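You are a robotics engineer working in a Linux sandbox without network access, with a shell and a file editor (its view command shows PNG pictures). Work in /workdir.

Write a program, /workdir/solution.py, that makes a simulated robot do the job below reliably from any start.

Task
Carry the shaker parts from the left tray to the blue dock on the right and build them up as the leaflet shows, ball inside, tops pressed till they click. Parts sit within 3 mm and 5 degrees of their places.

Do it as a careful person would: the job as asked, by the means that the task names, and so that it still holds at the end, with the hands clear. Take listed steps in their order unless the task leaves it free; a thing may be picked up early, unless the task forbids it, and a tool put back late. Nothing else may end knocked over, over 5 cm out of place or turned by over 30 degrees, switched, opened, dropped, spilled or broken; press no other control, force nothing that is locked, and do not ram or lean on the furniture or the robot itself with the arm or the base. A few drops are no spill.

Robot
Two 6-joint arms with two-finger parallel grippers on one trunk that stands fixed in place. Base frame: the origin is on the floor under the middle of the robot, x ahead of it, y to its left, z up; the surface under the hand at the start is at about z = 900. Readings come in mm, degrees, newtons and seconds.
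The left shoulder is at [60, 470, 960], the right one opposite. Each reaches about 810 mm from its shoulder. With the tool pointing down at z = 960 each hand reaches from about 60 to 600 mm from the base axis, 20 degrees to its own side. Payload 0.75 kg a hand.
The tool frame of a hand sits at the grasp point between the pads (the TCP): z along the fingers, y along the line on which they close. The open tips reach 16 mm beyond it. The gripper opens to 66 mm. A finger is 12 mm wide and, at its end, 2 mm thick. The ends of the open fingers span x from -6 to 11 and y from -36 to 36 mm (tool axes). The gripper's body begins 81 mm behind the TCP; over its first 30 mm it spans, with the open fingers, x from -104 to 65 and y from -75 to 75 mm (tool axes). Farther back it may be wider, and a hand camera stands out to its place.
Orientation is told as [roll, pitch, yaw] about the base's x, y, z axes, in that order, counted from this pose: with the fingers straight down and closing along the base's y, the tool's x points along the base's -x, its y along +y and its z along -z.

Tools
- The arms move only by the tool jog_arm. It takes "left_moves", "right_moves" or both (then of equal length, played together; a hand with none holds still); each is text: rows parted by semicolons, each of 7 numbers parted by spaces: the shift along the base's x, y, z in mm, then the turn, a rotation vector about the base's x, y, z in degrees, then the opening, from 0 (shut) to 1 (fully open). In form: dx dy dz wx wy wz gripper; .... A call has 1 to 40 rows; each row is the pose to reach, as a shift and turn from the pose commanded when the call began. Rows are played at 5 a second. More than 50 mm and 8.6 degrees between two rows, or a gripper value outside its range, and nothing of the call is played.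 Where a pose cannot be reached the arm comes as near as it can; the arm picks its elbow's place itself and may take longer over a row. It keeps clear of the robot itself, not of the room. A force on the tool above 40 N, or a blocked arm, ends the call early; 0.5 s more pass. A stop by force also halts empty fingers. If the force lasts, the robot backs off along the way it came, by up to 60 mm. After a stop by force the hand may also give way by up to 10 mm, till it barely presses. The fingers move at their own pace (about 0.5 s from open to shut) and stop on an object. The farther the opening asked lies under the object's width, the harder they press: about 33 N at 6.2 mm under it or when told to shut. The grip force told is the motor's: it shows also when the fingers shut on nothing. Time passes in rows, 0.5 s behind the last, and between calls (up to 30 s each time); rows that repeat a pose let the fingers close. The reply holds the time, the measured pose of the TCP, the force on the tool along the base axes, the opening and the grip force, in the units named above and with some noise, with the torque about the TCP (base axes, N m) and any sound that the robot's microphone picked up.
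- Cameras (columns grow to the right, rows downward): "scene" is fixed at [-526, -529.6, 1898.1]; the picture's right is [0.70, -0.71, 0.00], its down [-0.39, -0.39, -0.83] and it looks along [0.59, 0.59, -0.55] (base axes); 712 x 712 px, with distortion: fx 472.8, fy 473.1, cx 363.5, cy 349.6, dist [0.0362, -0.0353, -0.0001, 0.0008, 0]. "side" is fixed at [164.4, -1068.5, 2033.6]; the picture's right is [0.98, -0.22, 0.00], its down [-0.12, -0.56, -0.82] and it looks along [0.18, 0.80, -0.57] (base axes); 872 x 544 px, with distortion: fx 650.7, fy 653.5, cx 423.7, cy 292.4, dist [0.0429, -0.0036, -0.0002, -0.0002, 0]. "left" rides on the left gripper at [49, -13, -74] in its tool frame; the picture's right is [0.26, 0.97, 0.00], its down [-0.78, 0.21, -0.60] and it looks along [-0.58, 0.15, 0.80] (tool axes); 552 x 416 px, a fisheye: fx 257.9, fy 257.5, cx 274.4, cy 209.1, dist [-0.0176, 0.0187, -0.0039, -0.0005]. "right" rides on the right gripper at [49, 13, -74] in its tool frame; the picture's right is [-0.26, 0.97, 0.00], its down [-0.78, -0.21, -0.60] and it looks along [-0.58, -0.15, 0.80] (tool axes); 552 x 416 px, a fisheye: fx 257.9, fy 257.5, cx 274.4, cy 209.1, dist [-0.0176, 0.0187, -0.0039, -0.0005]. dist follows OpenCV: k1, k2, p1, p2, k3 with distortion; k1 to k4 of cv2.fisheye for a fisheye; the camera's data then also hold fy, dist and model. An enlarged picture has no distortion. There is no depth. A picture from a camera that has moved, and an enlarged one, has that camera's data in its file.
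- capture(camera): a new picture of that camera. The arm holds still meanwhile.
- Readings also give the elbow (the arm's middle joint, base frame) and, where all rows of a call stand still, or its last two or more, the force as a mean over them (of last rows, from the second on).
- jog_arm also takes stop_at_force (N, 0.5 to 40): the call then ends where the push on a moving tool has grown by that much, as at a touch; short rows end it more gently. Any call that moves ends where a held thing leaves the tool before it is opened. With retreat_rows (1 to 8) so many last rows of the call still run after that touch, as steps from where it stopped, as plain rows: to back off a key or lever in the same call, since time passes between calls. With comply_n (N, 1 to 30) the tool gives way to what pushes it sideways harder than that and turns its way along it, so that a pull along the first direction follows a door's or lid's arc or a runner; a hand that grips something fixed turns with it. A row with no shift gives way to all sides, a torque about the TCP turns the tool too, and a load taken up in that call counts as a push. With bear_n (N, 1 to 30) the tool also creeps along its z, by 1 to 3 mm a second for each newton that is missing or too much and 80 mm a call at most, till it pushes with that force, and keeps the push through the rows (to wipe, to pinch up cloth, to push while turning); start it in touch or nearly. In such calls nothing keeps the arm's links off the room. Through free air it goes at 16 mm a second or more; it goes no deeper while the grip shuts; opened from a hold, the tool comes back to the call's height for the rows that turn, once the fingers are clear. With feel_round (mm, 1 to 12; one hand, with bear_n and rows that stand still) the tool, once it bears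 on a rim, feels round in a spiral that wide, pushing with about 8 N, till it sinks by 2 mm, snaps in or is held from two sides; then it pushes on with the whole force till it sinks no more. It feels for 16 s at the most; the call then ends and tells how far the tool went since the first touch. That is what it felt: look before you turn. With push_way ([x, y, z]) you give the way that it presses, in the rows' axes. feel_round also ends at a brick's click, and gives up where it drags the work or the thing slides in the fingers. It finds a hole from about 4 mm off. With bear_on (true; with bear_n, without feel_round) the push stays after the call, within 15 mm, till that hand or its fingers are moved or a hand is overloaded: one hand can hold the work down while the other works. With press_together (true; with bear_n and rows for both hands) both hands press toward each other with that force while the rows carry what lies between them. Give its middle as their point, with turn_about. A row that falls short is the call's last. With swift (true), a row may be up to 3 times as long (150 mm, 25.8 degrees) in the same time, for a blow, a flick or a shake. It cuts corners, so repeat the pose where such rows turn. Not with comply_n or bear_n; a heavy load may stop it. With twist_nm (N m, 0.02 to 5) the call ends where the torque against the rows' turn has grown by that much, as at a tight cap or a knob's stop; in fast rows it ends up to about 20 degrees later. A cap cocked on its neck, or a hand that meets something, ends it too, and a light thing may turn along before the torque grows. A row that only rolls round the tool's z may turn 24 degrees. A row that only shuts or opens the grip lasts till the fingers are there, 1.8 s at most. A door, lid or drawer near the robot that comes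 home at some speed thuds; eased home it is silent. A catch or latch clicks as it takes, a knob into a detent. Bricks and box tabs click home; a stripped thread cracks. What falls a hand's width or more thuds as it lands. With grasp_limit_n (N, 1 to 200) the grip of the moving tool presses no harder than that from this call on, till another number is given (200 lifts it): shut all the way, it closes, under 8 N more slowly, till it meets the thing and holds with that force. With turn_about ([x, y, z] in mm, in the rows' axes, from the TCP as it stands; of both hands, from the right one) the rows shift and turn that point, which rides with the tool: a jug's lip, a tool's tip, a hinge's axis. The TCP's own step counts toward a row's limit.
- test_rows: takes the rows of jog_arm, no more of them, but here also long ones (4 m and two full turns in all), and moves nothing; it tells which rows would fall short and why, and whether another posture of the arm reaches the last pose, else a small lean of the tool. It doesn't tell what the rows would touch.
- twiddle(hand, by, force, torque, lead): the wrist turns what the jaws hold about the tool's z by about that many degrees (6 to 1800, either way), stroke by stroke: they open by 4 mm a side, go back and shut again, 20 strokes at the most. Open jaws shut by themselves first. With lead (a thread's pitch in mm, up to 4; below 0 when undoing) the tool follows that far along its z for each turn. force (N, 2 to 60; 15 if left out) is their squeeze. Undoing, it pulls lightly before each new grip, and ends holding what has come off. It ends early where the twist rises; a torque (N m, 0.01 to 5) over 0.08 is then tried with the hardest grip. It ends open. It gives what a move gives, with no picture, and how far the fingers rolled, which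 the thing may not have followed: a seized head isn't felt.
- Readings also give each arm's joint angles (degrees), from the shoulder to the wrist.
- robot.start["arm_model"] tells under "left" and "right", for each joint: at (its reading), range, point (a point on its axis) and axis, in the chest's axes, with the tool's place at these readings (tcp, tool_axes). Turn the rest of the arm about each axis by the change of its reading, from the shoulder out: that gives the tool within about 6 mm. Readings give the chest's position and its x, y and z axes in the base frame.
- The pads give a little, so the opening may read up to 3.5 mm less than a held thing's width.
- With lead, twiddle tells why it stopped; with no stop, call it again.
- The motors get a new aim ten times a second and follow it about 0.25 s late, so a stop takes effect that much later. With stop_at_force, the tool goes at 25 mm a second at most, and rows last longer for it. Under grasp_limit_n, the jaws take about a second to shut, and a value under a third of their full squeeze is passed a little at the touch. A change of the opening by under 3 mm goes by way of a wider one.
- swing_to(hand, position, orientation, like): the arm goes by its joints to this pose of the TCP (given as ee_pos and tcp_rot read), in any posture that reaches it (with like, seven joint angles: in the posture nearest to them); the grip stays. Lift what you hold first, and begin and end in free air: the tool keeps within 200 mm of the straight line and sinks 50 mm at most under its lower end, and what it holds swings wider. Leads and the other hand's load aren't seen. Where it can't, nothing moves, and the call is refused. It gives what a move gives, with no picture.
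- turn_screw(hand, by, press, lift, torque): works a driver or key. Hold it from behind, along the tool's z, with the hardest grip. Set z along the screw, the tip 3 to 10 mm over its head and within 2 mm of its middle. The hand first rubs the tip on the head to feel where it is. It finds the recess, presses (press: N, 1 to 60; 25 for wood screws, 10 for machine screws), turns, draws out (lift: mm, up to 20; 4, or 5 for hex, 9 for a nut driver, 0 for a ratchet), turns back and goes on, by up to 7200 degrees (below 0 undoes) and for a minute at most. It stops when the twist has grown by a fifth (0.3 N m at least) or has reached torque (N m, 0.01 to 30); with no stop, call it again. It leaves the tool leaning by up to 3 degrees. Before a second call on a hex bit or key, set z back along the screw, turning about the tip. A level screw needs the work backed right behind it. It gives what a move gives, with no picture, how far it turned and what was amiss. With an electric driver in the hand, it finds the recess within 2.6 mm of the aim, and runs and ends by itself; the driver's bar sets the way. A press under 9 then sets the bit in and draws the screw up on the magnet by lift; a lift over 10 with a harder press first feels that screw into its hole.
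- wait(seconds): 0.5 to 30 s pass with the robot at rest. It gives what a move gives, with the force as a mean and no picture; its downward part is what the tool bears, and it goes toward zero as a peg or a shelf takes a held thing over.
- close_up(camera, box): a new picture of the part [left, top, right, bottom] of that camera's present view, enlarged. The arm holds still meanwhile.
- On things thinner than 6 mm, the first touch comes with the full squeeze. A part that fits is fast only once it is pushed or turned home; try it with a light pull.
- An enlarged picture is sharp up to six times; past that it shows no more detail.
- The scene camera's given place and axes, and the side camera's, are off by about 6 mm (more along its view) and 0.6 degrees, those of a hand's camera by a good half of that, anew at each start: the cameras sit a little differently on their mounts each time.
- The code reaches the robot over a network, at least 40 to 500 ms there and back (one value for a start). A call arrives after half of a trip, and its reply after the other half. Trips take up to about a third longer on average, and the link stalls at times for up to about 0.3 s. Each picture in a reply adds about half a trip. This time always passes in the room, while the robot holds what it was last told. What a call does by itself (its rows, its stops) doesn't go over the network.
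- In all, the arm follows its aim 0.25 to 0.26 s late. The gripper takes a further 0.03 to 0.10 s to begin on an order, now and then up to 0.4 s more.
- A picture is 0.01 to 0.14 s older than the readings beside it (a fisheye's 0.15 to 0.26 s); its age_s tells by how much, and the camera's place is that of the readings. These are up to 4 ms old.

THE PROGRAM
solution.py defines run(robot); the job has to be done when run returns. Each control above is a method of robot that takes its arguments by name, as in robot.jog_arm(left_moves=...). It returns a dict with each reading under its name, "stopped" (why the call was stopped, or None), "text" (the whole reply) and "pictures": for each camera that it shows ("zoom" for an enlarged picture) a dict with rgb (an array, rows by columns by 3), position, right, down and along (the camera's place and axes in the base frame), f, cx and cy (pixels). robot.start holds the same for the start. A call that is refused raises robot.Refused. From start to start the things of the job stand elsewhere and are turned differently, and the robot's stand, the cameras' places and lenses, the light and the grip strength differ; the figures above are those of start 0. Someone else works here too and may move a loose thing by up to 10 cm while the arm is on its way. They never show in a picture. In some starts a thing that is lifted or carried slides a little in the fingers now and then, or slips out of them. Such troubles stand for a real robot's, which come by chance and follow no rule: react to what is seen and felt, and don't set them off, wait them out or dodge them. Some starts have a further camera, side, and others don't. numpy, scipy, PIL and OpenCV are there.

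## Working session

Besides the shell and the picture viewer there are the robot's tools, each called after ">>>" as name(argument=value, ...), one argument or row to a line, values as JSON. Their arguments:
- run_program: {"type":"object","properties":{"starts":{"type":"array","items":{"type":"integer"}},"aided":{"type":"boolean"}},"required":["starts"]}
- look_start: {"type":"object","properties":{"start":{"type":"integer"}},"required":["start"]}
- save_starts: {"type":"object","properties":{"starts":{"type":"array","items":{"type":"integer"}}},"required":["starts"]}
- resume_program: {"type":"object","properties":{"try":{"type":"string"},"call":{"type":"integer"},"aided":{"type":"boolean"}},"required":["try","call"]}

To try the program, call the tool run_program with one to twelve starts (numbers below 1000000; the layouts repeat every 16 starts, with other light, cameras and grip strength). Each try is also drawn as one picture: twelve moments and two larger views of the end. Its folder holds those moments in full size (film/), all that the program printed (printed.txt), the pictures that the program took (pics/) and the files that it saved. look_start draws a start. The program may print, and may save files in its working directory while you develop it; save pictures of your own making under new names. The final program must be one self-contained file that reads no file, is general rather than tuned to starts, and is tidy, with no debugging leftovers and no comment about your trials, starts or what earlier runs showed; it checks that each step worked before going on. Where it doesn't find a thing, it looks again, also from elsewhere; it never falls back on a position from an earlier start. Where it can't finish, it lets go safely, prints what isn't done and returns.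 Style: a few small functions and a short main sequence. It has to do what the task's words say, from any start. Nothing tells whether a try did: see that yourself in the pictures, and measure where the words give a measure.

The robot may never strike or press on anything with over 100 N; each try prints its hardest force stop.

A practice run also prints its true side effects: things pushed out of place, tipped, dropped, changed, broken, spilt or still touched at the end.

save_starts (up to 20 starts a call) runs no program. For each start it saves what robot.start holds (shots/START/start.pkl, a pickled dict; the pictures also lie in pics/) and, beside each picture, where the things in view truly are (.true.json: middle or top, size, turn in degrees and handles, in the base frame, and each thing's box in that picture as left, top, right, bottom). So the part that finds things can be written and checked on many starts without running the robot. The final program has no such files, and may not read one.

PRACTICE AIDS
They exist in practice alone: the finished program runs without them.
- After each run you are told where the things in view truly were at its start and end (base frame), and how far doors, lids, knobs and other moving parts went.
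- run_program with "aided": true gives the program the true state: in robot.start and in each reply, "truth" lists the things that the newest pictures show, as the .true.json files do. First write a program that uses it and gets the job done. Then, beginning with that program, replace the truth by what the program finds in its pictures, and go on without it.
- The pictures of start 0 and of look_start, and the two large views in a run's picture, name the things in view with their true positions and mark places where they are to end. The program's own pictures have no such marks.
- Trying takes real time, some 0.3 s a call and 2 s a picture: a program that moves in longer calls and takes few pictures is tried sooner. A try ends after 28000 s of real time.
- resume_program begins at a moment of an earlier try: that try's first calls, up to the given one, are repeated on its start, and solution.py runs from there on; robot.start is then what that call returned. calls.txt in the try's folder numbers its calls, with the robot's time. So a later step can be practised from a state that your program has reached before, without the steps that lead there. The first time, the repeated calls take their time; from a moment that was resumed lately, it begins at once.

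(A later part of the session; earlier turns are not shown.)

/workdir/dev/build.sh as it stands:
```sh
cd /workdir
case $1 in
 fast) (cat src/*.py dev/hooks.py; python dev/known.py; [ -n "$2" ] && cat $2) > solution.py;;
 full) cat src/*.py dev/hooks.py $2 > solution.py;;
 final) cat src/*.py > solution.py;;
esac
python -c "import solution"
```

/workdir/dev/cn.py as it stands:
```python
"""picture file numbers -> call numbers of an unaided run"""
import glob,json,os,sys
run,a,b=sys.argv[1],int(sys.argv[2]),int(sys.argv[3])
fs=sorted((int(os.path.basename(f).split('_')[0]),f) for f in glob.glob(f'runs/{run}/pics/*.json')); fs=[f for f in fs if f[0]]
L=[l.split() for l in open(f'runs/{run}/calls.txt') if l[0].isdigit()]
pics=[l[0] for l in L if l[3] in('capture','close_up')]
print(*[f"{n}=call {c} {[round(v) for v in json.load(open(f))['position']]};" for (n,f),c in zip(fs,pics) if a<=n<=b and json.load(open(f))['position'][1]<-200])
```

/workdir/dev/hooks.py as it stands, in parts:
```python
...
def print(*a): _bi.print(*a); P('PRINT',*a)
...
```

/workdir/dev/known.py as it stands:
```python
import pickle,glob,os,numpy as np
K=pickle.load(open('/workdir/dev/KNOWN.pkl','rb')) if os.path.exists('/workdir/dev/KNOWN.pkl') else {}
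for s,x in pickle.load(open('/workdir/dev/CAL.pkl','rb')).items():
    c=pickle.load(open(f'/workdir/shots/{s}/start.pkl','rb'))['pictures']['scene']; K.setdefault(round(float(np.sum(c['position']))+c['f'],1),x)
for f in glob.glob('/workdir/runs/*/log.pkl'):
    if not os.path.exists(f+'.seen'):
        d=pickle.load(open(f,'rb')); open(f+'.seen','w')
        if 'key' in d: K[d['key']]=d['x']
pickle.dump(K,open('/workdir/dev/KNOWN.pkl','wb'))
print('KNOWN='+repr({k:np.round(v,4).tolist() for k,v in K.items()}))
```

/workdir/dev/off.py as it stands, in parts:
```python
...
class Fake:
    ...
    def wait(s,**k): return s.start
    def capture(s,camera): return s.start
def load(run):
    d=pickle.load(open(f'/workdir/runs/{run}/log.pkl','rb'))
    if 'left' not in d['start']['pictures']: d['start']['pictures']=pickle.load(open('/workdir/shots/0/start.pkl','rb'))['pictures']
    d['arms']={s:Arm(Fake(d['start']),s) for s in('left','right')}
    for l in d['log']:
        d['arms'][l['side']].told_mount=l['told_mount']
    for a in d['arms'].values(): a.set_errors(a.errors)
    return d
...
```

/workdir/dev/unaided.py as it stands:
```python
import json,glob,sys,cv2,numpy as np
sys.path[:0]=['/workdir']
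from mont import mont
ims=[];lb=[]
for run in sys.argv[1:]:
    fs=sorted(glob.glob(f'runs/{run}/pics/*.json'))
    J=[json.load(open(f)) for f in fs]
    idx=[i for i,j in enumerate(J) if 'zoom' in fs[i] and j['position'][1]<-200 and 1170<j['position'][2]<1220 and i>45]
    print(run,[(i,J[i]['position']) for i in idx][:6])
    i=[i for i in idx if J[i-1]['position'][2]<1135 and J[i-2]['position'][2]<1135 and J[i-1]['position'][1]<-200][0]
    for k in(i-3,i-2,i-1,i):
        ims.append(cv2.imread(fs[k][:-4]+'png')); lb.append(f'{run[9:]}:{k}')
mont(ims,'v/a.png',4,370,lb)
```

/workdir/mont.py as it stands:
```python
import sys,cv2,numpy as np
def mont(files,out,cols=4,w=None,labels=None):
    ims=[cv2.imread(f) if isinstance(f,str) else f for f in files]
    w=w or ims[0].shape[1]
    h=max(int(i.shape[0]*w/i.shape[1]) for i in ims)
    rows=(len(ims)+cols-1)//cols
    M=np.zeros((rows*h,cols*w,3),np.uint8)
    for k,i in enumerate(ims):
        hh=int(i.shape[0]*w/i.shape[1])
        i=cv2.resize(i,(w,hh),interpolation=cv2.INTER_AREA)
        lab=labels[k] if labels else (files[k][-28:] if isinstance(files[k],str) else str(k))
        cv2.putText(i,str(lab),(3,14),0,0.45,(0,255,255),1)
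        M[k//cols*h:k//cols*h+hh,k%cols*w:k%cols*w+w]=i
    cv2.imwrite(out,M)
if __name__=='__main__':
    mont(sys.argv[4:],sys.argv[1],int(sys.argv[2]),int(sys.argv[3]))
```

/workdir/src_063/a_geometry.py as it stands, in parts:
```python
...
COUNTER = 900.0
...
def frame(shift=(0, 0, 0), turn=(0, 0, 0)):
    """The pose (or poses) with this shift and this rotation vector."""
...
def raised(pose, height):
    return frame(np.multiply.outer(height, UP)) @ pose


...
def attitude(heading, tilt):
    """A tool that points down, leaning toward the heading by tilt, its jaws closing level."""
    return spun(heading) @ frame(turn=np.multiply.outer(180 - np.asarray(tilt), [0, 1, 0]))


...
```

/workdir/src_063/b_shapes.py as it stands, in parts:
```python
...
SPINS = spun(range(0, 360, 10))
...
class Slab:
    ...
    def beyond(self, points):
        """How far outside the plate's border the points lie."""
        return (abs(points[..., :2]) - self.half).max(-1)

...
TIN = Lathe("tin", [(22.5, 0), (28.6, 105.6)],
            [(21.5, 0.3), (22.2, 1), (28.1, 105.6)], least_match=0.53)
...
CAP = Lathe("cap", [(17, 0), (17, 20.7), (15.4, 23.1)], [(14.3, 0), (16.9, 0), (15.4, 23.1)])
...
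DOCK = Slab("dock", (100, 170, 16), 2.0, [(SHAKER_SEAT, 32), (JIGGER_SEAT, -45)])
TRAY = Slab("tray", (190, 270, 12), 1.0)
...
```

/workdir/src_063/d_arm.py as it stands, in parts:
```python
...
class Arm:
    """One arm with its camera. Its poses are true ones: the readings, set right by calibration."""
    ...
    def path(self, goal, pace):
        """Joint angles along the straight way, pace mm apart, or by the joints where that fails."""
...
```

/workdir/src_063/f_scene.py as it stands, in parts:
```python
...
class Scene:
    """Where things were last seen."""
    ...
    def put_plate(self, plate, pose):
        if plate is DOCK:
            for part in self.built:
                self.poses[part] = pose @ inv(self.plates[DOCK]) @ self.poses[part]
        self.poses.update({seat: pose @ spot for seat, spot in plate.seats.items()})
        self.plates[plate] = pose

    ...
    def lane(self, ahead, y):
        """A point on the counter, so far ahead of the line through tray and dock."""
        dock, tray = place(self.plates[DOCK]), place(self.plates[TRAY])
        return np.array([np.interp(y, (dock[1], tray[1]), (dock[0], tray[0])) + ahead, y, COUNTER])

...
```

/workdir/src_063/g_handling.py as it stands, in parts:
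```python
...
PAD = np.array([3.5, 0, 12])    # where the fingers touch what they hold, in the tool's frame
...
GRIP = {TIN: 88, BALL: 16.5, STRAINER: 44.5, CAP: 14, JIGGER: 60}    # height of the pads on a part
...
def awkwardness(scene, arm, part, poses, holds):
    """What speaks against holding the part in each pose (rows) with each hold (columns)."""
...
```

View /workdir/v/a.png

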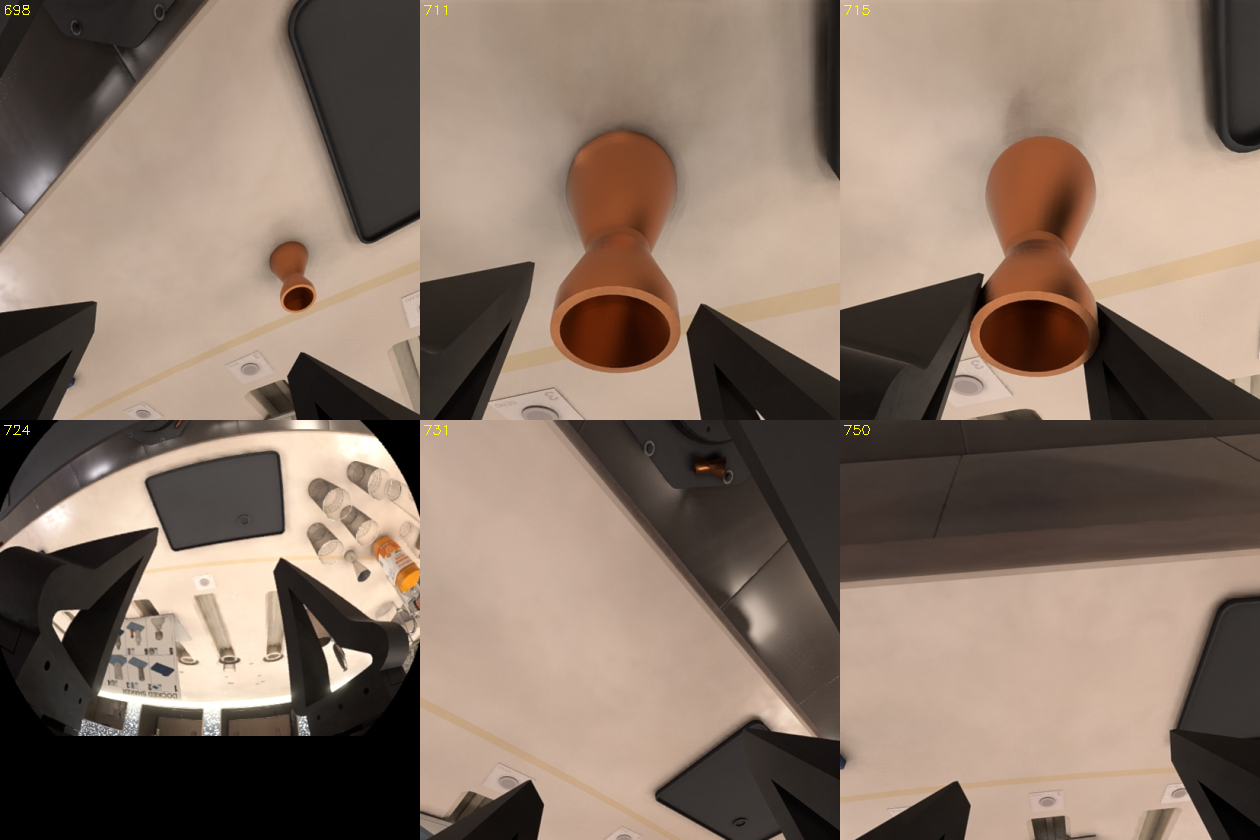

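```bash
cd /workdir && sed -n 654,666p runs/063_start12814/calls.txt | tr '\n' ';'; cat > solution.py <<'EOF'
def run(robot):
    print(robot.start.get('text','')[:300])
    for k in range(24):
        r=robot.capture(camera='left'); t={o['name']:o for o in r['truth']}
        print([(t[n]['centre'],t[n]['tilt']) for n in('copper jigger',) if n in t],end=' ')
    print(robot.wait(seconds=0.5)['text'][:200])
EOF
```

```text
654 1049.9 s close_up;655 1052.7 s jog_arm;656 1054.7 s jog_arm;657 1056.0 s wait;658 1056.3 s close_up;659 1061.1 s jog_arm;660 1062.2 s jog_arm;661 1065.7 s jog_arm;662 1070.6 s jog_arm;663 1073.1 s jog_arm;664 1074.5 s jog_arm;665 1075.8 s wait;666 1076.1 s capture;
```

>>> resume_program(
  try="063_start12814",
  call=659,
  aided=true,
)

```text
start 12814: the program ran to its end; ended at 1073 s after 25 calls; force stops 0; side effects: none; picture: runs/064_start12814/film.png
truly, at the start (base frame, mm): shaker tin middle [386.0, 380.0, 957.0], turned -172.0 degrees; chilling ball middle [554.0, 337.0, 916.0], turned -53.0 degrees; copper jigger middle [472.0, 89.0, 935.0], turned -81.0 degrees; strainer top middle [382.0, 235.0, 930.0], turned -104.0 degrees; shaker cap middle [541.0, 183.0, 911.0], turned -36.0 degrees; drying tray middle [403.0, 289.0, 906.0], turned -90.0 degrees; plastic cup middle [400.0, 510.0, 944.0], turned -90.0 degrees; plastic cup middle [510.0, 510.0, 944.0], turned 10.0 degrees; plastic cup middle [360.0, 610.0, 944.0], turned 60.0 degrees; lane three send button middle [607.0, -30.0, 902.0], slid to -0.0 (shut 0.0, open 2.0); shaker dock middle [420.0, -370.0, 920.0], turned -90.0 degrees; plastic cup middle [470.0, 600.0, 944.0], turned -40.0 degrees; lane two send button middle [621.0, 202.0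, 902.0], slid to -0.0 (shut 0.0, open 2.0); lane four send button middle [611.0, -261.0, 902.0], slid to -0.0 (shut 0.0, open 2.0); lane one send button middle [650.0, 437.0, 902.0], slid to -0.0 (shut 0.0, open 2.0)
truly, at the end (base frame, mm): shaker tin middle [421.0, -338.0, 969.0], turned 103.0 degrees; chilling ball middle [420.0, -337.0, 936.0], turned -125.0 degrees; copper jigger middle [135.0, 129.0, 63.0], turned 42.0 degrees; strainer top middle [421.0, -338.0, 1039.0], turned 168.0 degrees; shaker cap middle [421.0, -338.0, 1062.0], turned -108.0 degrees; lane three send button middle [607.0, -30.0, 902.0], slid to -0.0 (shut 0.0, open 2.0); drying tray middle [403.0, 289.0, 906.0], turned -90.0 degrees; shaker dock middle [420.0, -370.0, 920.0], turned -90.0 degrees; lane two send button middle [621.0, 202.0, 902.0], slid to -0.0 (shut 0.0, open 2.0); lane four send button middle [611.0, -261.0, 902.0], slid to -0.0 (shut 0.0, open 2.0)
truly, parts that move: lane three send button slides from 0 (shut) to 2 (open) mm: -0 at the start, -0 to -0 on the way, -0 at the end; lane two send button slides from 0 (shut) to 2 (open) mm: -0 at the start, -0 to -0 on the way, -0 at the end; lane four send button slides from 0 (shut) to 2 (open) mm: -0 at the start, -0 to -0 on the way, -0 at the end; lane one send button slides from 0 (shut) to 2 (open) mm: -0 at the start, -0 to -0 on the way, -0 at the end; lane five send button slides from 0 (shut) to 2 (open) mm: -0 at the start, -0 to -0 on the way, -0 at the end; lane six send button slides from 0 (shut) to 2 (open) mm: -0 at the start, -0 to -0 on the way, -0 at the end
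clock: 1061.1
left_ee_pos: [369.0, -9.8, 1012.0]
left_tcp_rot: [5.2, -14.9, -60.6]
left_ft_force: [-5.0, 10.4, -3.2]
left_ft_torque: [-0.16, -0.09, 0.03]
left_width: 22.3
left_gripper_force: 0.0
left_joint angles: [58.9, 35.0, 0.0, 48.7, -4.8, 81.4, -1.0]
left_elbow: [172.3, 280.5, 1170.6]
right_ee_
[([299.0, -7.0, 925.0], 89)] [([301.0, 28.0, 918.0], 94)] [([297.0, 49.0, 918.0], 94)] [([294.0, 59.0, 918.0], 94)] [([275.0, 86.0, 912.0], 104)] [([165.0, 119.0, 380.0], 112)] [([135.0, 129.0, 63.0], 93)] [([135.0, 129.0, 63.0], 93)] [([135.0, 129.0, 63.0], 93)] [([135.0, 129.0, 63.0], 93)] [([135.0, 129.0, 63.0], 93)] [([135.0, 129.0, 63.0], 93)] [([135.0, 129.0, 63.0], 93)] [([135.0, 129.0, 63.0], 93)] [([135.0, 129.0, 63.0], 93)] [([135.0, 129.0, 63.0], 93)] [([135.0, 129.0, 63.0], 93)] [([135.0, 129.0, 63.0], 93)] [([135.0, 129.0, 63.0], 93)] [([135.0, 129.0, 63.0], 93)] [([135.0, 129.0, 63.0], 93)] [([135.0, 129.0, 63.0], 93)] [([135.0, 129.0, 63.0], 93)] [([135.0, 129.0, 63.0], 93)] clock: 1073.2
left_ee_pos: [369.2, -10.8, 1012.2]
left_tcp_rot: [5.2, -14.9, -60.7]
left_ft_force: [-2.1, 3.6, -1.3]
left_mean force: [-2.34, 4.11, -1.16]
left_ft_torque: [-0.08, -0.06, 0.03]
left_wid
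```

```bash
cd /workdir && bash dev/build.sh final; cat > dev/spots.py <<'EOF'
import sys,pickle,glob,json,numpy as np
sys.path[:0]=['/workdir']
from solution import *
np.set_printoptions(precision=1,suppress=True,linewidth=200)
st=pickle.load(open('shots/0/start.pkl','rb'))
class R:
    start=st
    def wait(s,**k): return st
    def capture(s,**k): return st
sc=Scene(Arm(R(),'left'),Arm(R(),'right'))
for dx in(370,420,470):
  for dy in(-270,-470):
    sc.put_plate(DOCK,frame((dx,dy,COUNTER))); sc.put_plate(TRAY,frame((dx-15,dy+650,COUNTER)))
    for part in(TIN,CAP):
        row=[]
        for ahead in(-45,0,25,45):
            best=(1e9,)
            for y in range(-170,71,40):
                p=sc.lane(ahead,y)
                if min(sc.beyond(TRAY,p[None]),sc.beyond(DOCK,p[None]))<part.size+10: continue
                tilts=np.arange(0,50,5); holds=inv(raised(attitude(0,tilts)@frame(-PAD),GRIP[part]))
                c=[awkwardness(sc,a,part,frame(p)@SPINS,holds).min(0) for a in sc.arms]
                best=min(best,(sum(x.min() for x in c),y,*[int(tilts[x.argmin()]) for x in c]))
            row.append('%+d: %.1f y%d t%d/%d'%(ahead,*best))
        print(dx,dy,part.name,*row,sep=' | ')
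EOF
python dev/spots.py; python dev/cn.py 063_start12808 300 720; python dev/unaided.py 063_start12808
```

```text
370 | -270 | tin | -45: 0.6 y-10 t10/5 | +0: 1.3 y-10 t15/15 | +25: 1.8 y-10 t20/15 | +45: 2.4 y30 t15/25
370 | -270 | cap | -45: 0.4 y-10 t5/0 | +0: 0.7 y-10 t10/5 | +25: 1.1 y-10 t10/10 | +45: 1.4 y-10 t15/10
370 | -470 | tin | -45: 1.1 y-50 t20/0 | +0: 1.7 y-50 t25/5 | +25: 2.2 y-50 t25/10 | +45: 2.7 y-50 t30/10
370 | -470 | cap | -45: 0.4 y-10 t5/0 | +0: 0.7 y-10 t10/5 | +25: 1.0 y-10 t10/5 | +45: 1.3 y-10 t15/10
420 | -270 | tin | -45: 1.5 y30 t10/20 | +0: 2.6 y30 t15/25 | +25: 3.4 y30 t20/30 | +45: 4.1 y-10 t30/25
420 | -270 | cap | -45: 0.7 y-10 t10/5 | +0: 1.5 y-10 t15/10 | +25: 2.1 y-10 t20/15 | +45: 2.8 y30 t15/25
420 | -470 | tin | -45: 1.8 y-50 t25/5 | +0: 2.8 y-50 t30/10 | +25: 3.8 y-50 t35/15 | +45: 4.5 y-50 t35/20
420 | -470 | cap | -45: 0.7 y-10 t10/5 | +0: 1.4 y-10 t15/10 | +25: 2.1 y-10 t20/15 | +45: 2.7 y-10 t20/15
470 | -270 | tin | -45: 2.7 y-10 t25/20 | +0: 4.3 y-10 t30/25 | +25: 5.6 y-10 t35/30 | +45: 6.7 y30 t30/40
470 | -270 | cap | -45: 1.6 y-10 t15/10 | +0: 3.0 y30 t15/25 | +25: 4.0 y30 t20/30 | +45: 4.8 y-10 t30/25
470 | -470 | tin | -45: 3.0 y-50 t30/10 | +0: 4.7 y-50 t35/20 | +25: 5.9 y-50 t40/25 | +45: 7.1 y-50 t45/25
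470 | -470 | cap | -45: 1.5 y-10 t15/10 | +0: 2.9 y-10 t20/20 | +25: 3.8 y-10 t25/20 | +45: 4.7 y-10 t30/25
349=call 305 [323, -337, 1151]; 352=call 308 [323, -339, 1142]; 368=call 324 [324, -338, 1114]; 370=call 326 [324, -338, 1114]; 384=call 339 [359, -317, 1196]; 410=call 363 [251, -377, 1209]; 489=call 439 [335, -335, 1167]; 493=call 442 [310, -344, 1158]; 507=call 456 [310, -344, 1134]; 514=call 463 [256, -367, 1201]; 541=call 489 [255, -367, 1203]; 622=call 567 [322, -337, 1187]; 625=call 570 [323, -337, 1177]; 642=call 586 [324, -336, 1149]; 649=call 593 [256, -366, 1225]; 671=call 615 [256, -367, 1224];
063_start12808 [(85, [358.8, -316.9, 1196.0]), (93, [251.2, -377.1, 1208.7]), (112, [255.7, -366.8, 1201.1]), (113, [255.2, -366.8, 1203.1]), (130, [321.6, -337.1, 1186.9]), (131, [322.7, -337.3, 1177.4])]
```

```bash
cd /workdir && python - <<'EOF'
import sys,cv2,glob
sys.path[:0]=['/workdir']
from mont import mont
ns=[370,384,489,507,625,642]
mont([cv2.imread(glob.glob(f'runs/063_start12808/pics/{n}_*.png')[0]) for n in ns],'v/a.png',3,380,[str(n) for n in ns])
EOF
```

```text
(no output)
```

View /workdir/v/a.png

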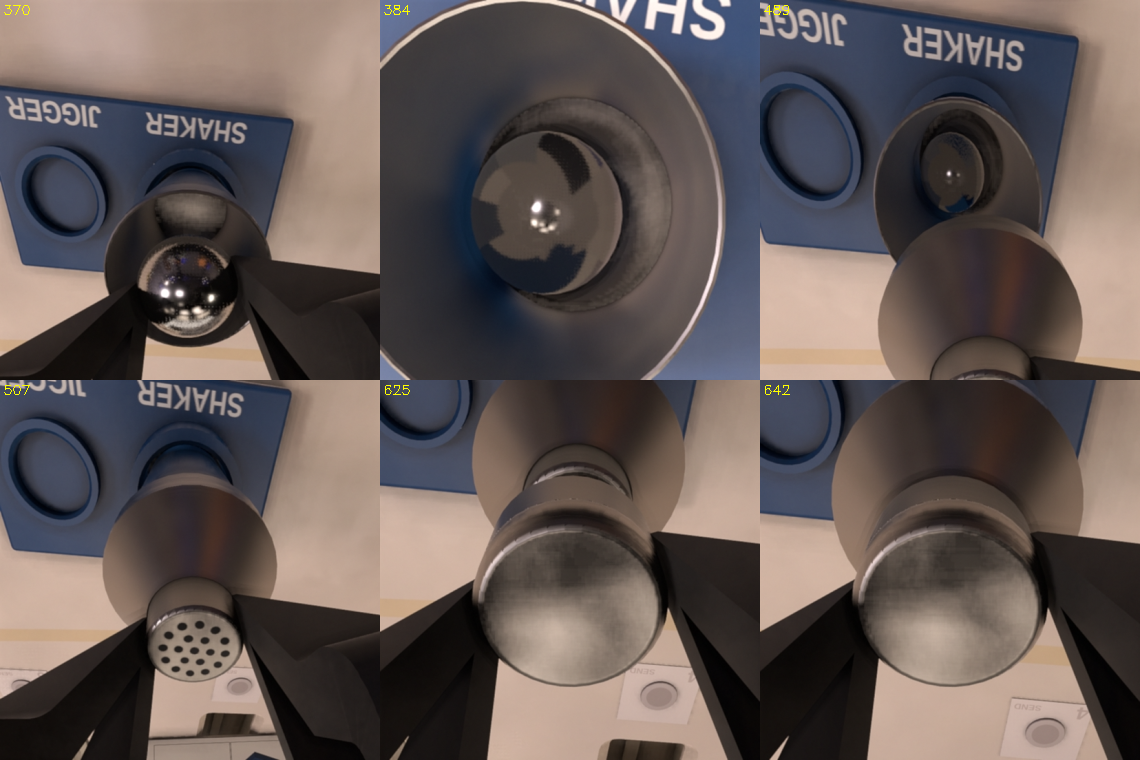

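```bash
cd /workdir && sed -n 326,339p runs/063_start12808/calls.txt | tr '\n' ';'; cat > solution.py <<'EOF'
def run(robot):
    r=robot.capture(camera='right'); t={o['name']:o for o in r['truth']}; w=robot.start
    print([(t[n]['centre'],t[n]['tilt'],t[n]['yaw']) for n in('chilling ball','shaker tin') if n in t],w['right_ee_pos'],w['right_tcp_rot'],w['right_width'])
    for ws in([21+1.4*k for k in range(1,11)]+[35],[28,21,21]):
        w=robot.jog_arm(right_moves='; '.join('0 0 0 0 0 0 %.3f'%(w/66) for w in ws))
        r=robot.close_up(camera='right',box=[176,108,376,308]); t={o['name']:o for o in r['truth']}
        print([(t[n]['centre'],t[n]['tilt'],t[n]['yaw']) for n in('chilling ball','shaker tin') if n in t],w['right_ee_pos'],w['right_tcp_rot'],w['right_width'])
EOF
```

```text
326 526.4 s close_up;327 528.0 s jog_arm;328 529.0 s jog_arm;329 530.0 s jog_arm;330 531.0 s jog_arm;331 532.0 s jog_arm;332 533.0 s jog_arm;333 536.8 s jog_arm;334 538.5 s jog_arm;335 541.1 s jog_arm;336 542.9 s jog_arm;337 544.6 s jog_arm;338 545.9 s wait;339 546.2 s close_up;
```

```bash
cd /workdir && ls && cat solution.py | head -60 && diff -rq src src_063; wc -l src/*.py
```

```text
dev
lay.py
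mont.py
pics
runs
shots
solution.py
solution_043.py
solution_052.py
solution_063.py
src
src_018
src_027
src_031
src_033
src_043
src_052
src_063
src_old
start0
v
def run(robot):
    r=robot.capture(camera='right'); t={o['name']:o for o in r['truth']}; w=robot.start
    print([(t[n]['centre'],t[n]['tilt'],t[n]['yaw']) for n in('chilling ball','shaker tin') if n in t],w['right_ee_pos'],w['right_tcp_rot'],w['right_width'])
    for ws in([21+1.4*k for k in range(1,11)]+[35],[28,21,21]):
        w=robot.jog_arm(right_moves='; '.join('0 0 0 0 0 0 %.3f'%(w/66) for w in ws))
        r=robot.close_up(camera='right',box=[176,108,376,308]); t={o['name']:o for o in r['truth']}
        print([(t[n]['centre'],t[n]['tilt'],t[n]['yaw']) for n in('chilling ball','shaker tin') if n in t],w['right_ee_pos'],w['right_tcp_rot'],w['right_width'])
   94 src/a_geometry.py
  171 src/b_shapes.py
  231 src/c_vision.py
  253 src/d_arm.py
   54 src/e_calibration.py
  260 src/f_scene.py
  151 src/g_handling.py
  205 src/h_job.py
 1419 total
```

```bash
cd /workdir && cat src/g_handling.py src/h_job.py
```

```text
# ---------------------------------------------------------------- handling

PAD = np.array([3.5, 0, 12])    # where the fingers touch what they hold, in the tool's frame
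TIP = np.array([3.5, 0, 16])
GRIP = {TIN: 88, BALL: 16.5, STRAINER: 44.5, CAP: 14, JIGGER: 60}    # height of the pads on a part
LIFT = 36.0
EASY, AWKWARD, HOPELESS = 6, 40, 1e6    # degrees of awkwardness


def girth(part):
    """Width of what the fingers have to pass and hold."""
    return 2 * part.radius_at(np.linspace(GRIP[part], part.height)).max()


def gape(part):
    return min(girth(part) + 14, FULL_OPEN)


def hover(part, pose, tool):
    """How far the tool has to rise for its fingertips to be clear of the part."""
    return apply(pose, part.points)[:, 2].max() - apply(tool, TIP)[0, 2] + 18


def awkwardness(scene, arm, part, poses, holds):
    """What speaks against holding the part in each pose (rows) with each hold (columns)."""
    tools, centre = poses[:, None] @ inv(holds), part.centre(poses[0])
    costs = np.full(tools.shape[:2], np.inf)
    usable = (lean(tools) > 110) & (abs(tools[..., 2, 1]) <= abs(tools[..., 2, 1]).min() + 0.09)
    if not usable.any():
        return costs
    tools = tools[usable]
    ends = np.array([tools, raised(tools, 40)])
    ease = np.minimum(*map(arm.ease, ends))
    room = np.minimum(scene.room(apply(ends, hand_points(gape(part))), centre),
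                      scene.room(apply(ends, HAND), centre) - 10).min(0)
    swing = (bearing(tools[:, :3, 1]) - bearing(centre - arm.shoulder) + 90) % 360 - 180
    repeats = sum(np.exp(-(norm(gap(tools, tried), axis=1) / 30) ** 2) for tried in scene.tried)
    costs[usable] = (((180 - lean(tools)) / 20) ** 2 + (swing / 90) ** 2 + repeats / 4
                     + np.exp((8 - ease) / 4) + np.exp((14 - room) / 3))
    return costs


def drawback(scene, part, poses):
    """What speaks against leaving the part so: it will rock, or has to be turned once more."""
    away = (bearing(poses[:, :3, 2]) - bearing(place(poses) - scene.right.shoulder)) % 360 - 180
    rocking = 4 + (4 * lean(poses) / max(part.tipping, 1)) ** 2
    return np.select([lean(poses) < 1, lean(poses) < 45], [0, rocking], AWKWARD + (away / 30) ** 2)


def plan(scene, arm, part, targets):
    """The least awkwardness of taking the part to one of the target poses, and the grasp for it."""
    holds = inv(raised(attitude(0, np.arange(-180, 180, 5)) @ frame(-PAD), GRIP[part]))
    poses = scene.poses[part] @ SPINS
    first = awkwardness(scene, arm, part, poses, holds)
    handy = first.min(0) <= first.min() + AWKWARD
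    later = awkwardness(scene, arm, part, targets, holds[handy])
    costs = first[:, handy] + (later + drawback(scene, part, targets)[:, None]).min(0)
    pose, hold = np.unravel_index(costs.argmin(), costs.shape)
    return costs.min(), poses[pose] @ inv(holds[handy][hold])


def placing(scene, arm, targets):
    """The handiest of these poses for the load."""
    costs = awkwardness(scene, arm, arm.load, targets, arm.hold[None])[:, 0]
    return targets[np.argmin(costs + drawback(scene, arm.load, targets))]


def holding(arm):
    return arm.load is not None and arm.width > arm.opening + 2


def check_hold(scene, arm):
    """See how the load sits in the fingers now."""
    part, pose = arm.load, arm.pose @ arm.hold
    if not holding(arm):
        raise Trouble(f"the {part.name} is not in the {arm.side} hand")
    guesses = [(pose, HELD), (pose, ASKEW)]
    if part is BALL:    # close in from outside, or the outline is caught by reflections
        nearer = frame(4 * unit(place(arm.pose @ arm.mount) - BALL.centre(pose))) @ pose
        guesses = [(guess, HELD[:3] + STANDING[3:]) for guess in (nearer, pose)]
    pose = measure(scene, arm, part, *guesses)
    arm.hold = inv(arm.pose) @ pose


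def remeasure(scene, arm, part):
    pose = scene.poses[part]
    doubts = [STANDING, HELD] if lean(pose) > 3 else [STANDING]
    scene.poses[part] = measure(scene, arm, part, *((pose, doubt) for doubt in doubts))
    return scene.poses[part]


def pick(scene, arm, part, grasp):
    """Come down on the part, looking again on the way, then take and lift it."""
    scene.poses[part] = scene.poses[part] @ spun(bearing((inv(scene.poses[part]) @ grasp)[:3, 1]) - 90)
    hold, above = inv(grasp) @ scene.poses[part], hover(part, scene.poses[part], grasp)
    scene.tried.append(grasp)
    make_way(scene, arm)
    travel(scene, arm, raised(grasp, above + 20))
    for height, opening, within in [(above, FULL_OPEN, 2)] + 3 * [(0, gape(part), 1)]:
        grasp = remeasure(scene, arm, part) @ inv(hold)
        if norm(place(grasp - arm.pose)) < 3.5:
            break
        arm.grip(opening)
        arm.move(raised(grasp, height + 3), 8)
        arm.settle(raised(grasp, height), within)
    else:
        raise Trouble(f"the fingers did not get round the {part.name}")
    arm.load, arm.hold = part, inv(arm.pose) @ scene.poses.pop(part)
    arm.grip(girth(part) - 11, 5)
    arm.move(raised(arm.pose, LIFT), 10)
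    check_hold(scene, arm)


def release(scene, arm):
    part = arm.load
    arm.relax(arm.pose)
    scene.poses[part], arm.load = arm.pose @ arm.hold, None
    arm.grip(gape(part) if lean(scene.poses[part]) < 5 else FULL_OPEN, 6)
    arm.move(raised(arm.pose, hover(part, scene.poses[part], arm.pose) + 10), 8)
    arm.grip(FULL_OPEN)


def set_down(scene, arm, targets):
    part, target = arm.load, placing(scene, arm, targets)
    travel(scene, arm, raised(target @ inv(arm.hold), LIFT))
    with suppress(Trouble):
        check_hold(scene, arm)
    goal = target @ inv(arm.hold)
    arm.settle(raised(goal, 8), 3)
    arm.land(goal)
    if gap(arm.pose, goal)[2] > 12:
        raise Trouble(f"the {part.name} did not come down on the counter")
    if lean(target) > 1:
        scene.upset(part)
    release(scene, arm)


def free_spot(scene, part, arms):
    """The poses in which the part can be left at the best free place that these arms reach."""
    holds = inv(raised(attitude(0, np.array([0, 15, 30])) @ frame(-PAD), GRIP[part]))
    spots = np.array([scene.lane(ahead, y) for ahead, y in grid([-45, 0, 45], range(-170, 71, 40))])
    margins = np.minimum(scene.beyond(TRAY, spots), scene.beyond(DOCK, spots))
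    spots = frame(spots[margins > part.size + 10])
    wanted = 70 if part is scene.fallen else 40
    own = part.centre(scene.poses[part]) if part in scene.poses else None
    costs = [np.exp((wanted - scene.room(apply(raised(spot, wanted), part.points), own)) / 5)
             + sum(awkwardness(scene, arm, part, spot @ SPINS, holds).min() for arm in arms)
             for spot in spots]
    return spots[np.argmin(costs)] @ part.leavings()


# ---------------------------------------------------------------- the job

TOPS = (STRAINER, CAP)


def drop_off(scene, part):
    """Where the part's foot is when the hand lets go of it. The fingers cannot open down in the tin."""
    base, height = STEPS[part]
    return place(scene.poses[base] @ frame(UP * (TIN.height - 16 if part is BALL else height)))


def shift(scene, part):
    """Put the part down between the arms, as upright as one grasp can get it."""
    middle, spot, pose = scene.lane(0, 10), scene.spot(part), scene.poses[part]
    for target in np.linspace(middle, spot, int(norm(spot - middle) / 250) + 1, endpoint=False):
        scan(scene, target)
    scene.put(part, pose)
    targets = free_spot(scene, part, scene.arms)
    options = [(*plan(scene, arm, part, targets), arm) for arm in scene.arms]
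    cost, grasp, arm = min(options, key=lambda option: option[0])
    if cost > HOPELESS:
        raise Trouble(f"neither hand can get at the {part.name}")
    pick(scene, arm, part, grasp)
    set_down(scene, arm, targets)
    if part is scene.fallen:
        find(scene, part)
    else:
        scene.poses[part] = measure(scene, arm, part, (frame(scene.spot(part)), STANDING))


def fetch(scene, part):
    """Get the part upright into the right hand, by way of the counter where that takes it."""
    for bearable in [EASY] + 4 * [AWKWARD]:
        cost, grasp = plan(scene, scene.right, part, frame(drop_off(scene, part)) @ SPINS)
        if cost < bearable and lean(scene.poses[part]) < 30:
            return pick(scene, scene.right, part, grasp)
        shift(scene, part)
    raise Trouble(f"the right hand cannot get at the {part.name}")


def aim_anew(scene, part, target):
    """The part's target pose, shifted to where its base shows now."""
    base, before = STEPS[part][0], drop_off(scene, part)
    shape = MOUTH if base is TIN else base
    scene.poses[base] = measure(scene, scene.right, shape, (scene.poses[base], SEATED))
    return frame(drop_off(scene, part) - before) @ target


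def bring_over(scene, part):
    """Carry the part to just above its base. Gives the pose to lower it to."""
    arm, base = scene.right, STEPS[part][0]
    target = placing(scene, arm, frame(drop_off(scene, part)) @ SPINS)
    goal, clear = target @ inv(arm.hold), (scene.poses[base] - target)[2, 3] + base.height + 12
    aside = frame(25 * (part is STRAINER) * np.cross(goal[:3, 1], UP))    # or it would hide the tin
    travel(scene, arm, raised(aside @ goal, clear + 14))
    scene.tried.append(goal)
    target = aim_anew(scene, part, target)
    arm.move(raised(target @ inv(arm.hold), clear + 6), 15)
    check_hold(scene, arm)
    arm.settle(raised(target @ inv(arm.hold), clear), 1.5)
    return target


def put_in_ball(scene):
    """Centre the ball in the tin's mouth, against which its outline shows best, and let it go."""
    arm, target = scene.right, bring_over(scene, BALL)
    arm.land(target @ inv(arm.hold), beyond=-9)
    check_hold(scene, arm)
    arm.land(aim_anew(scene, BALL, target) @ inv(arm.hold), beyond=0)
    arm.grip(girth(BALL) + 3, 10)
    arm.grip(girth(BALL) - 11, 2)
    arm.move(raised(arm.pose, 50), 8)
    if holding(arm):
        raise Trouble("the ball stayed in the hand")
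    scene.poses[BALL], arm.load = scene.goal(BALL), None


def put_on(scene, part):
    """Put the part onto its base. A top slides the last bit by itself, so as not to tilt the tin."""
    arm = scene.right
    for _ in range(4):
        target = bring_over(scene, part)
        arm.land(target @ inv(arm.hold), beyond=-3.5 if part in TOPS else 6)
        check_hold(scene, arm)
        goal = target @ inv(arm.hold)
        if gap(arm.pose, goal)[2] < 5:
            arm.relax(goal)
            return release(scene, arm)
        arm.relax(arm.pose)
    raise Trouble(f"the {part.name} does not go onto the {STEPS[part][0].name}")


def tamp(scene, part):
    """Press a top that lies loose on its base home with the fingertips."""
    arm, top = scene.right, place(scene.poses[part]) + UP * part.height
    goal = frame(top) @ attitude(bearing(top - arm.shoulder), 0) @ frame(-TIP)
    travel(scene, arm, raised(goal, 30))
    arm.grip(12)
    arm.settle(raised(goal, 8), 1.5)
    arm.land(goal)
    arm.press(goal)
    arm.relax(goal)
    arm.move(raised(goal, 30), 8)


def sits_right(scene, part):
    pose = scene.poses[part]
    return lean(pose) < 4 and norm(place(pose - scene.goal(part))) < (9 if part is BALL else 3)


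def seen_at_goal(scene, part):
    """Whether the part shows at or about its place, from one side or another."""
    arm, goal, seen = scene.right, scene.goal(part), False
    guesses = [(goal, STANDING)] if part is BALL else [(goal, SEATED), (raised(goal, 6), ASKEW)]
    for swing in (0, -50, 50):
        approach(scene, arm, part.centre(goal), swing, *((0, 260) if part is BALL else (35, 200)))
        sighting = sight(scene, arm, part, *guesses)
        if sighting.match > part.least_match:
            scene.poses[part], seen = sighting.pose, True
        if sighting.match < 0.3 or seen and sits_right(scene, part):
            break
    return seen


def verify(scene, part):
    if not (seen_at_goal(scene, part) and sits_right(scene, part)):
        scene.built = [other for other in scene.built if other is not part]
        scene.upset(part)
        raise Trouble(f"the {part.name} does not sit right")


def install(scene, part):
    """One step of the leaflet. After a mishap, the part may have got to its place by itself."""
    near = part in scene.poses and norm(place(scene.poses[part] - scene.goal(part))[:2]) < 80
    if not (near and seen_at_goal(scene, part)):
        find(scene, part)
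    if not sits_right(scene, part):
        fetch(scene, part)
        scene.right.clicked = False
        if part is BALL:
            put_in_ball(scene)
        else:
            put_on(scene, part)
        verify(scene, part)
    if part in TOPS and not scene.right.clicked:
        tamp(scene, part)
        if not scene.right.clicked:
            raise Trouble(f"the {part.name} did not click")
        verify(scene, part)
    scene.built.append(part)
    scene.right.clicked, scene.tried = False, []


def let_go(scene, arm):
    """Put what the hand still holds on the counter, and take the hand away."""
    part = arm.load
    if holding(arm):
        set_down(scene, arm, free_spot(scene, part, [arm]))
    elif part:
        scene.poses[part], arm.load = frame(scene.on_ground(place(arm.pose)[None])[0]), None
    if part:
        scene.upset(part)
    park(scene, arm)


def take_stock(scene):
    """After a mishap: empty the hands, and see whether tray and dock lie where they did."""
    for arm in scene.arms:
        let_go(scene, arm)
    for arm, plate in [(scene.left, TRAY), (scene.right, DOCK)]:
        known = scene.plates[plate]
        view = look(scene, arm, place(known), plate.radius + 100, 0, 20, 1.3 * plate.radius + 200)
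        if (sighting := sight_slab(view, plate, known, 0.1)) and norm(gap(sighting.pose, known)) > 3:
            scene.put_plate(plate, sighting.pose)


def persist(scene, part, mishaps):
    for attempt in range(18):
        try:
            if attempt:
                take_stock(scene)
            return install(scene, part)
        except Lost:
            raise
        except mishaps as trouble:
            print(f"Mishap: {trouble}.")
    raise Lost(f"too many mishaps with the {part.name}")


def run(robot):
    scene, mishaps = Scene(Arm(robot, "left"), Arm(robot, "right")), (Trouble, robot.Refused)
    try:
        calibrate(scene)
        for part in STEPS:
            persist(scene, part, mishaps)
        verify(scene, CAP)    # it stays in place only as long as the whole shaker does
    except mishaps as trouble:
        print(f"Giving up: {trouble}.")
    for arm in scene.arms:
        try:
            let_go(scene, arm)
        except mishaps as trouble:
            print(f"The {arm.side} hand could not be put away: {trouble}.")
    undone = [part.name for part in STEPS if part not in scene.built]
    print(f"Not done: {', '.join(undone)}." if undone else "The shaker is built.")
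```

>>> resume_program(
  try="063_start12808",
  call=332,
  aided=true,
)

```text
start 12808: the program ran to its end; ended at 540 s after 5 calls; force stops 0; side effects: none; picture: runs/065_start12808/film.png
truly, at the start (base frame, mm): shaker tin middle [522.0, 101.0, 953.0], turned 84.0 degrees; chilling ball middle [429.0, 315.0, 920.0], turned 92.0 degrees; copper jigger middle [384.0, 204.0, 939.0], turned 165.0 degrees; strainer top middle [307.0, 154.0, 930.0], turned -96.0 degrees; shaker cap middle [514.0, 290.0, 911.0], turned 132.0 degrees; drying tray middle [352.0, 239.0, 906.0], turned -96.0 degrees; shaker dock middle [370.0, -370.0, 920.0], turned -90.0 degrees; lane two send button middle [571.0, 202.0, 902.0], slid to -0.0 (shut 0.0, open 2.0); lane five send button middle [579.0, -494.0, 902.0], slid to -0.0 (shut 0.0, open 2.0); plastic cup middle [350.0, 510.0, 944.0], turned -90.0 degrees; lane three send button middle [557.0, -30.0, 902.0], slid to -0.0 (shut 0.0, open 2.0); plastic cup middle [460.0, 510.0, 944.0], turned 10.0 degrees; sponge middle [320.0, -810.0, 916.0]; lane four send button middle [561.0, -261.0, 902.0], slid to -0.0 (shut 0.0, open 2.0)
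truly, at the end (base frame, mm): shaker tin middle [371.0, -338.0, 969.0], turned 23.0 degrees; chilling ball middle [372.0, -340.0, 936.0], turned -4.0 degrees; copper jigger middle [384.0, 204.0, 939.0], turned 165.0 degrees; strainer top middle [307.0, 154.0, 930.0], turned -96.0 degrees; shaker cap middle [514.0, 290.0, 911.0], turned 132.0 degrees; shaker dock middle [370.0, -370.0, 920.0], turned -90.0 degrees; lane four send button middle [561.0, -261.0, 902.0], slid to -0.0 (shut 0.0, open 2.0); lane five send button middle [579.0, -494.0, 902.0], slid to -0.0 (shut 0.0, open 2.0); plastic cup middle [350.0, 510.0, 944.0], turned -90.0 degrees; plastic cup middle [310.0, 610.0, 944.0], turned 60.0 degrees; plastic cup middle [460.0, 510.0, 944.0], turned 10.0 degrees; plastic cup middle [420.0, 600.0, 944.0], turned -40.0 degrees; drying tray middle [352.0, 239.0, 906.0], turned -96.0 degrees; lane three send button middle [557.0, -30.0, 902.0], slid to -0.0 (shut 0.0, open 2.0); leaflet middle [739.0, -144.0, 1033.0], turned -83.0 degrees; tall glass middle [350.0, 740.0, 975.0], turned -90.0 degrees
truly, parts that move: lane two send button slides from 0 (shut) to 2 (open) mm: -0 at the start, -0 to -0 on the way, -0 at the end; lane five send button slides from 0 (shut) to 2 (open) mm: -0 at the start, -0 to -0 on the way, -0 at the end; lane three send button slides from 0 (shut) to 2 (open) mm: -0 at the start, -0 to -0 on the way, -0 at the end; lane four send button slides from 0 (shut) to 2 (open) mm: -0 at the start, -0 to -0 on the way, -0 at the end; lane one send button slides from 0 (shut) to 2 (open) mm: -0 at the start, -0 to -0 on the way, -0 at the end
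[([371.0, -338.0, 1020.0], 3, -4.0), ([371.0, -338.0, 969.0], 0, 23.0)] [375.6, -338.1, 1031.5] [-1.4, 0.1, 17.4] 30.3
[([372.0, -340.0, 936.0], 2, -4.0), ([371.0, -338.0, 969.0], 0, 23.0)] [375.6, -338.5, 1030.6] [-1.2, 0.3, 17.4] 35.3
[([372.0, -340.0, 936.0], 2, -4.0), ([371.0, -338.0, 969.0], 0, 23.0)] [376.0, -339.5, 1030.7] [-1.5, 0.3, 17.5] 21.3
```

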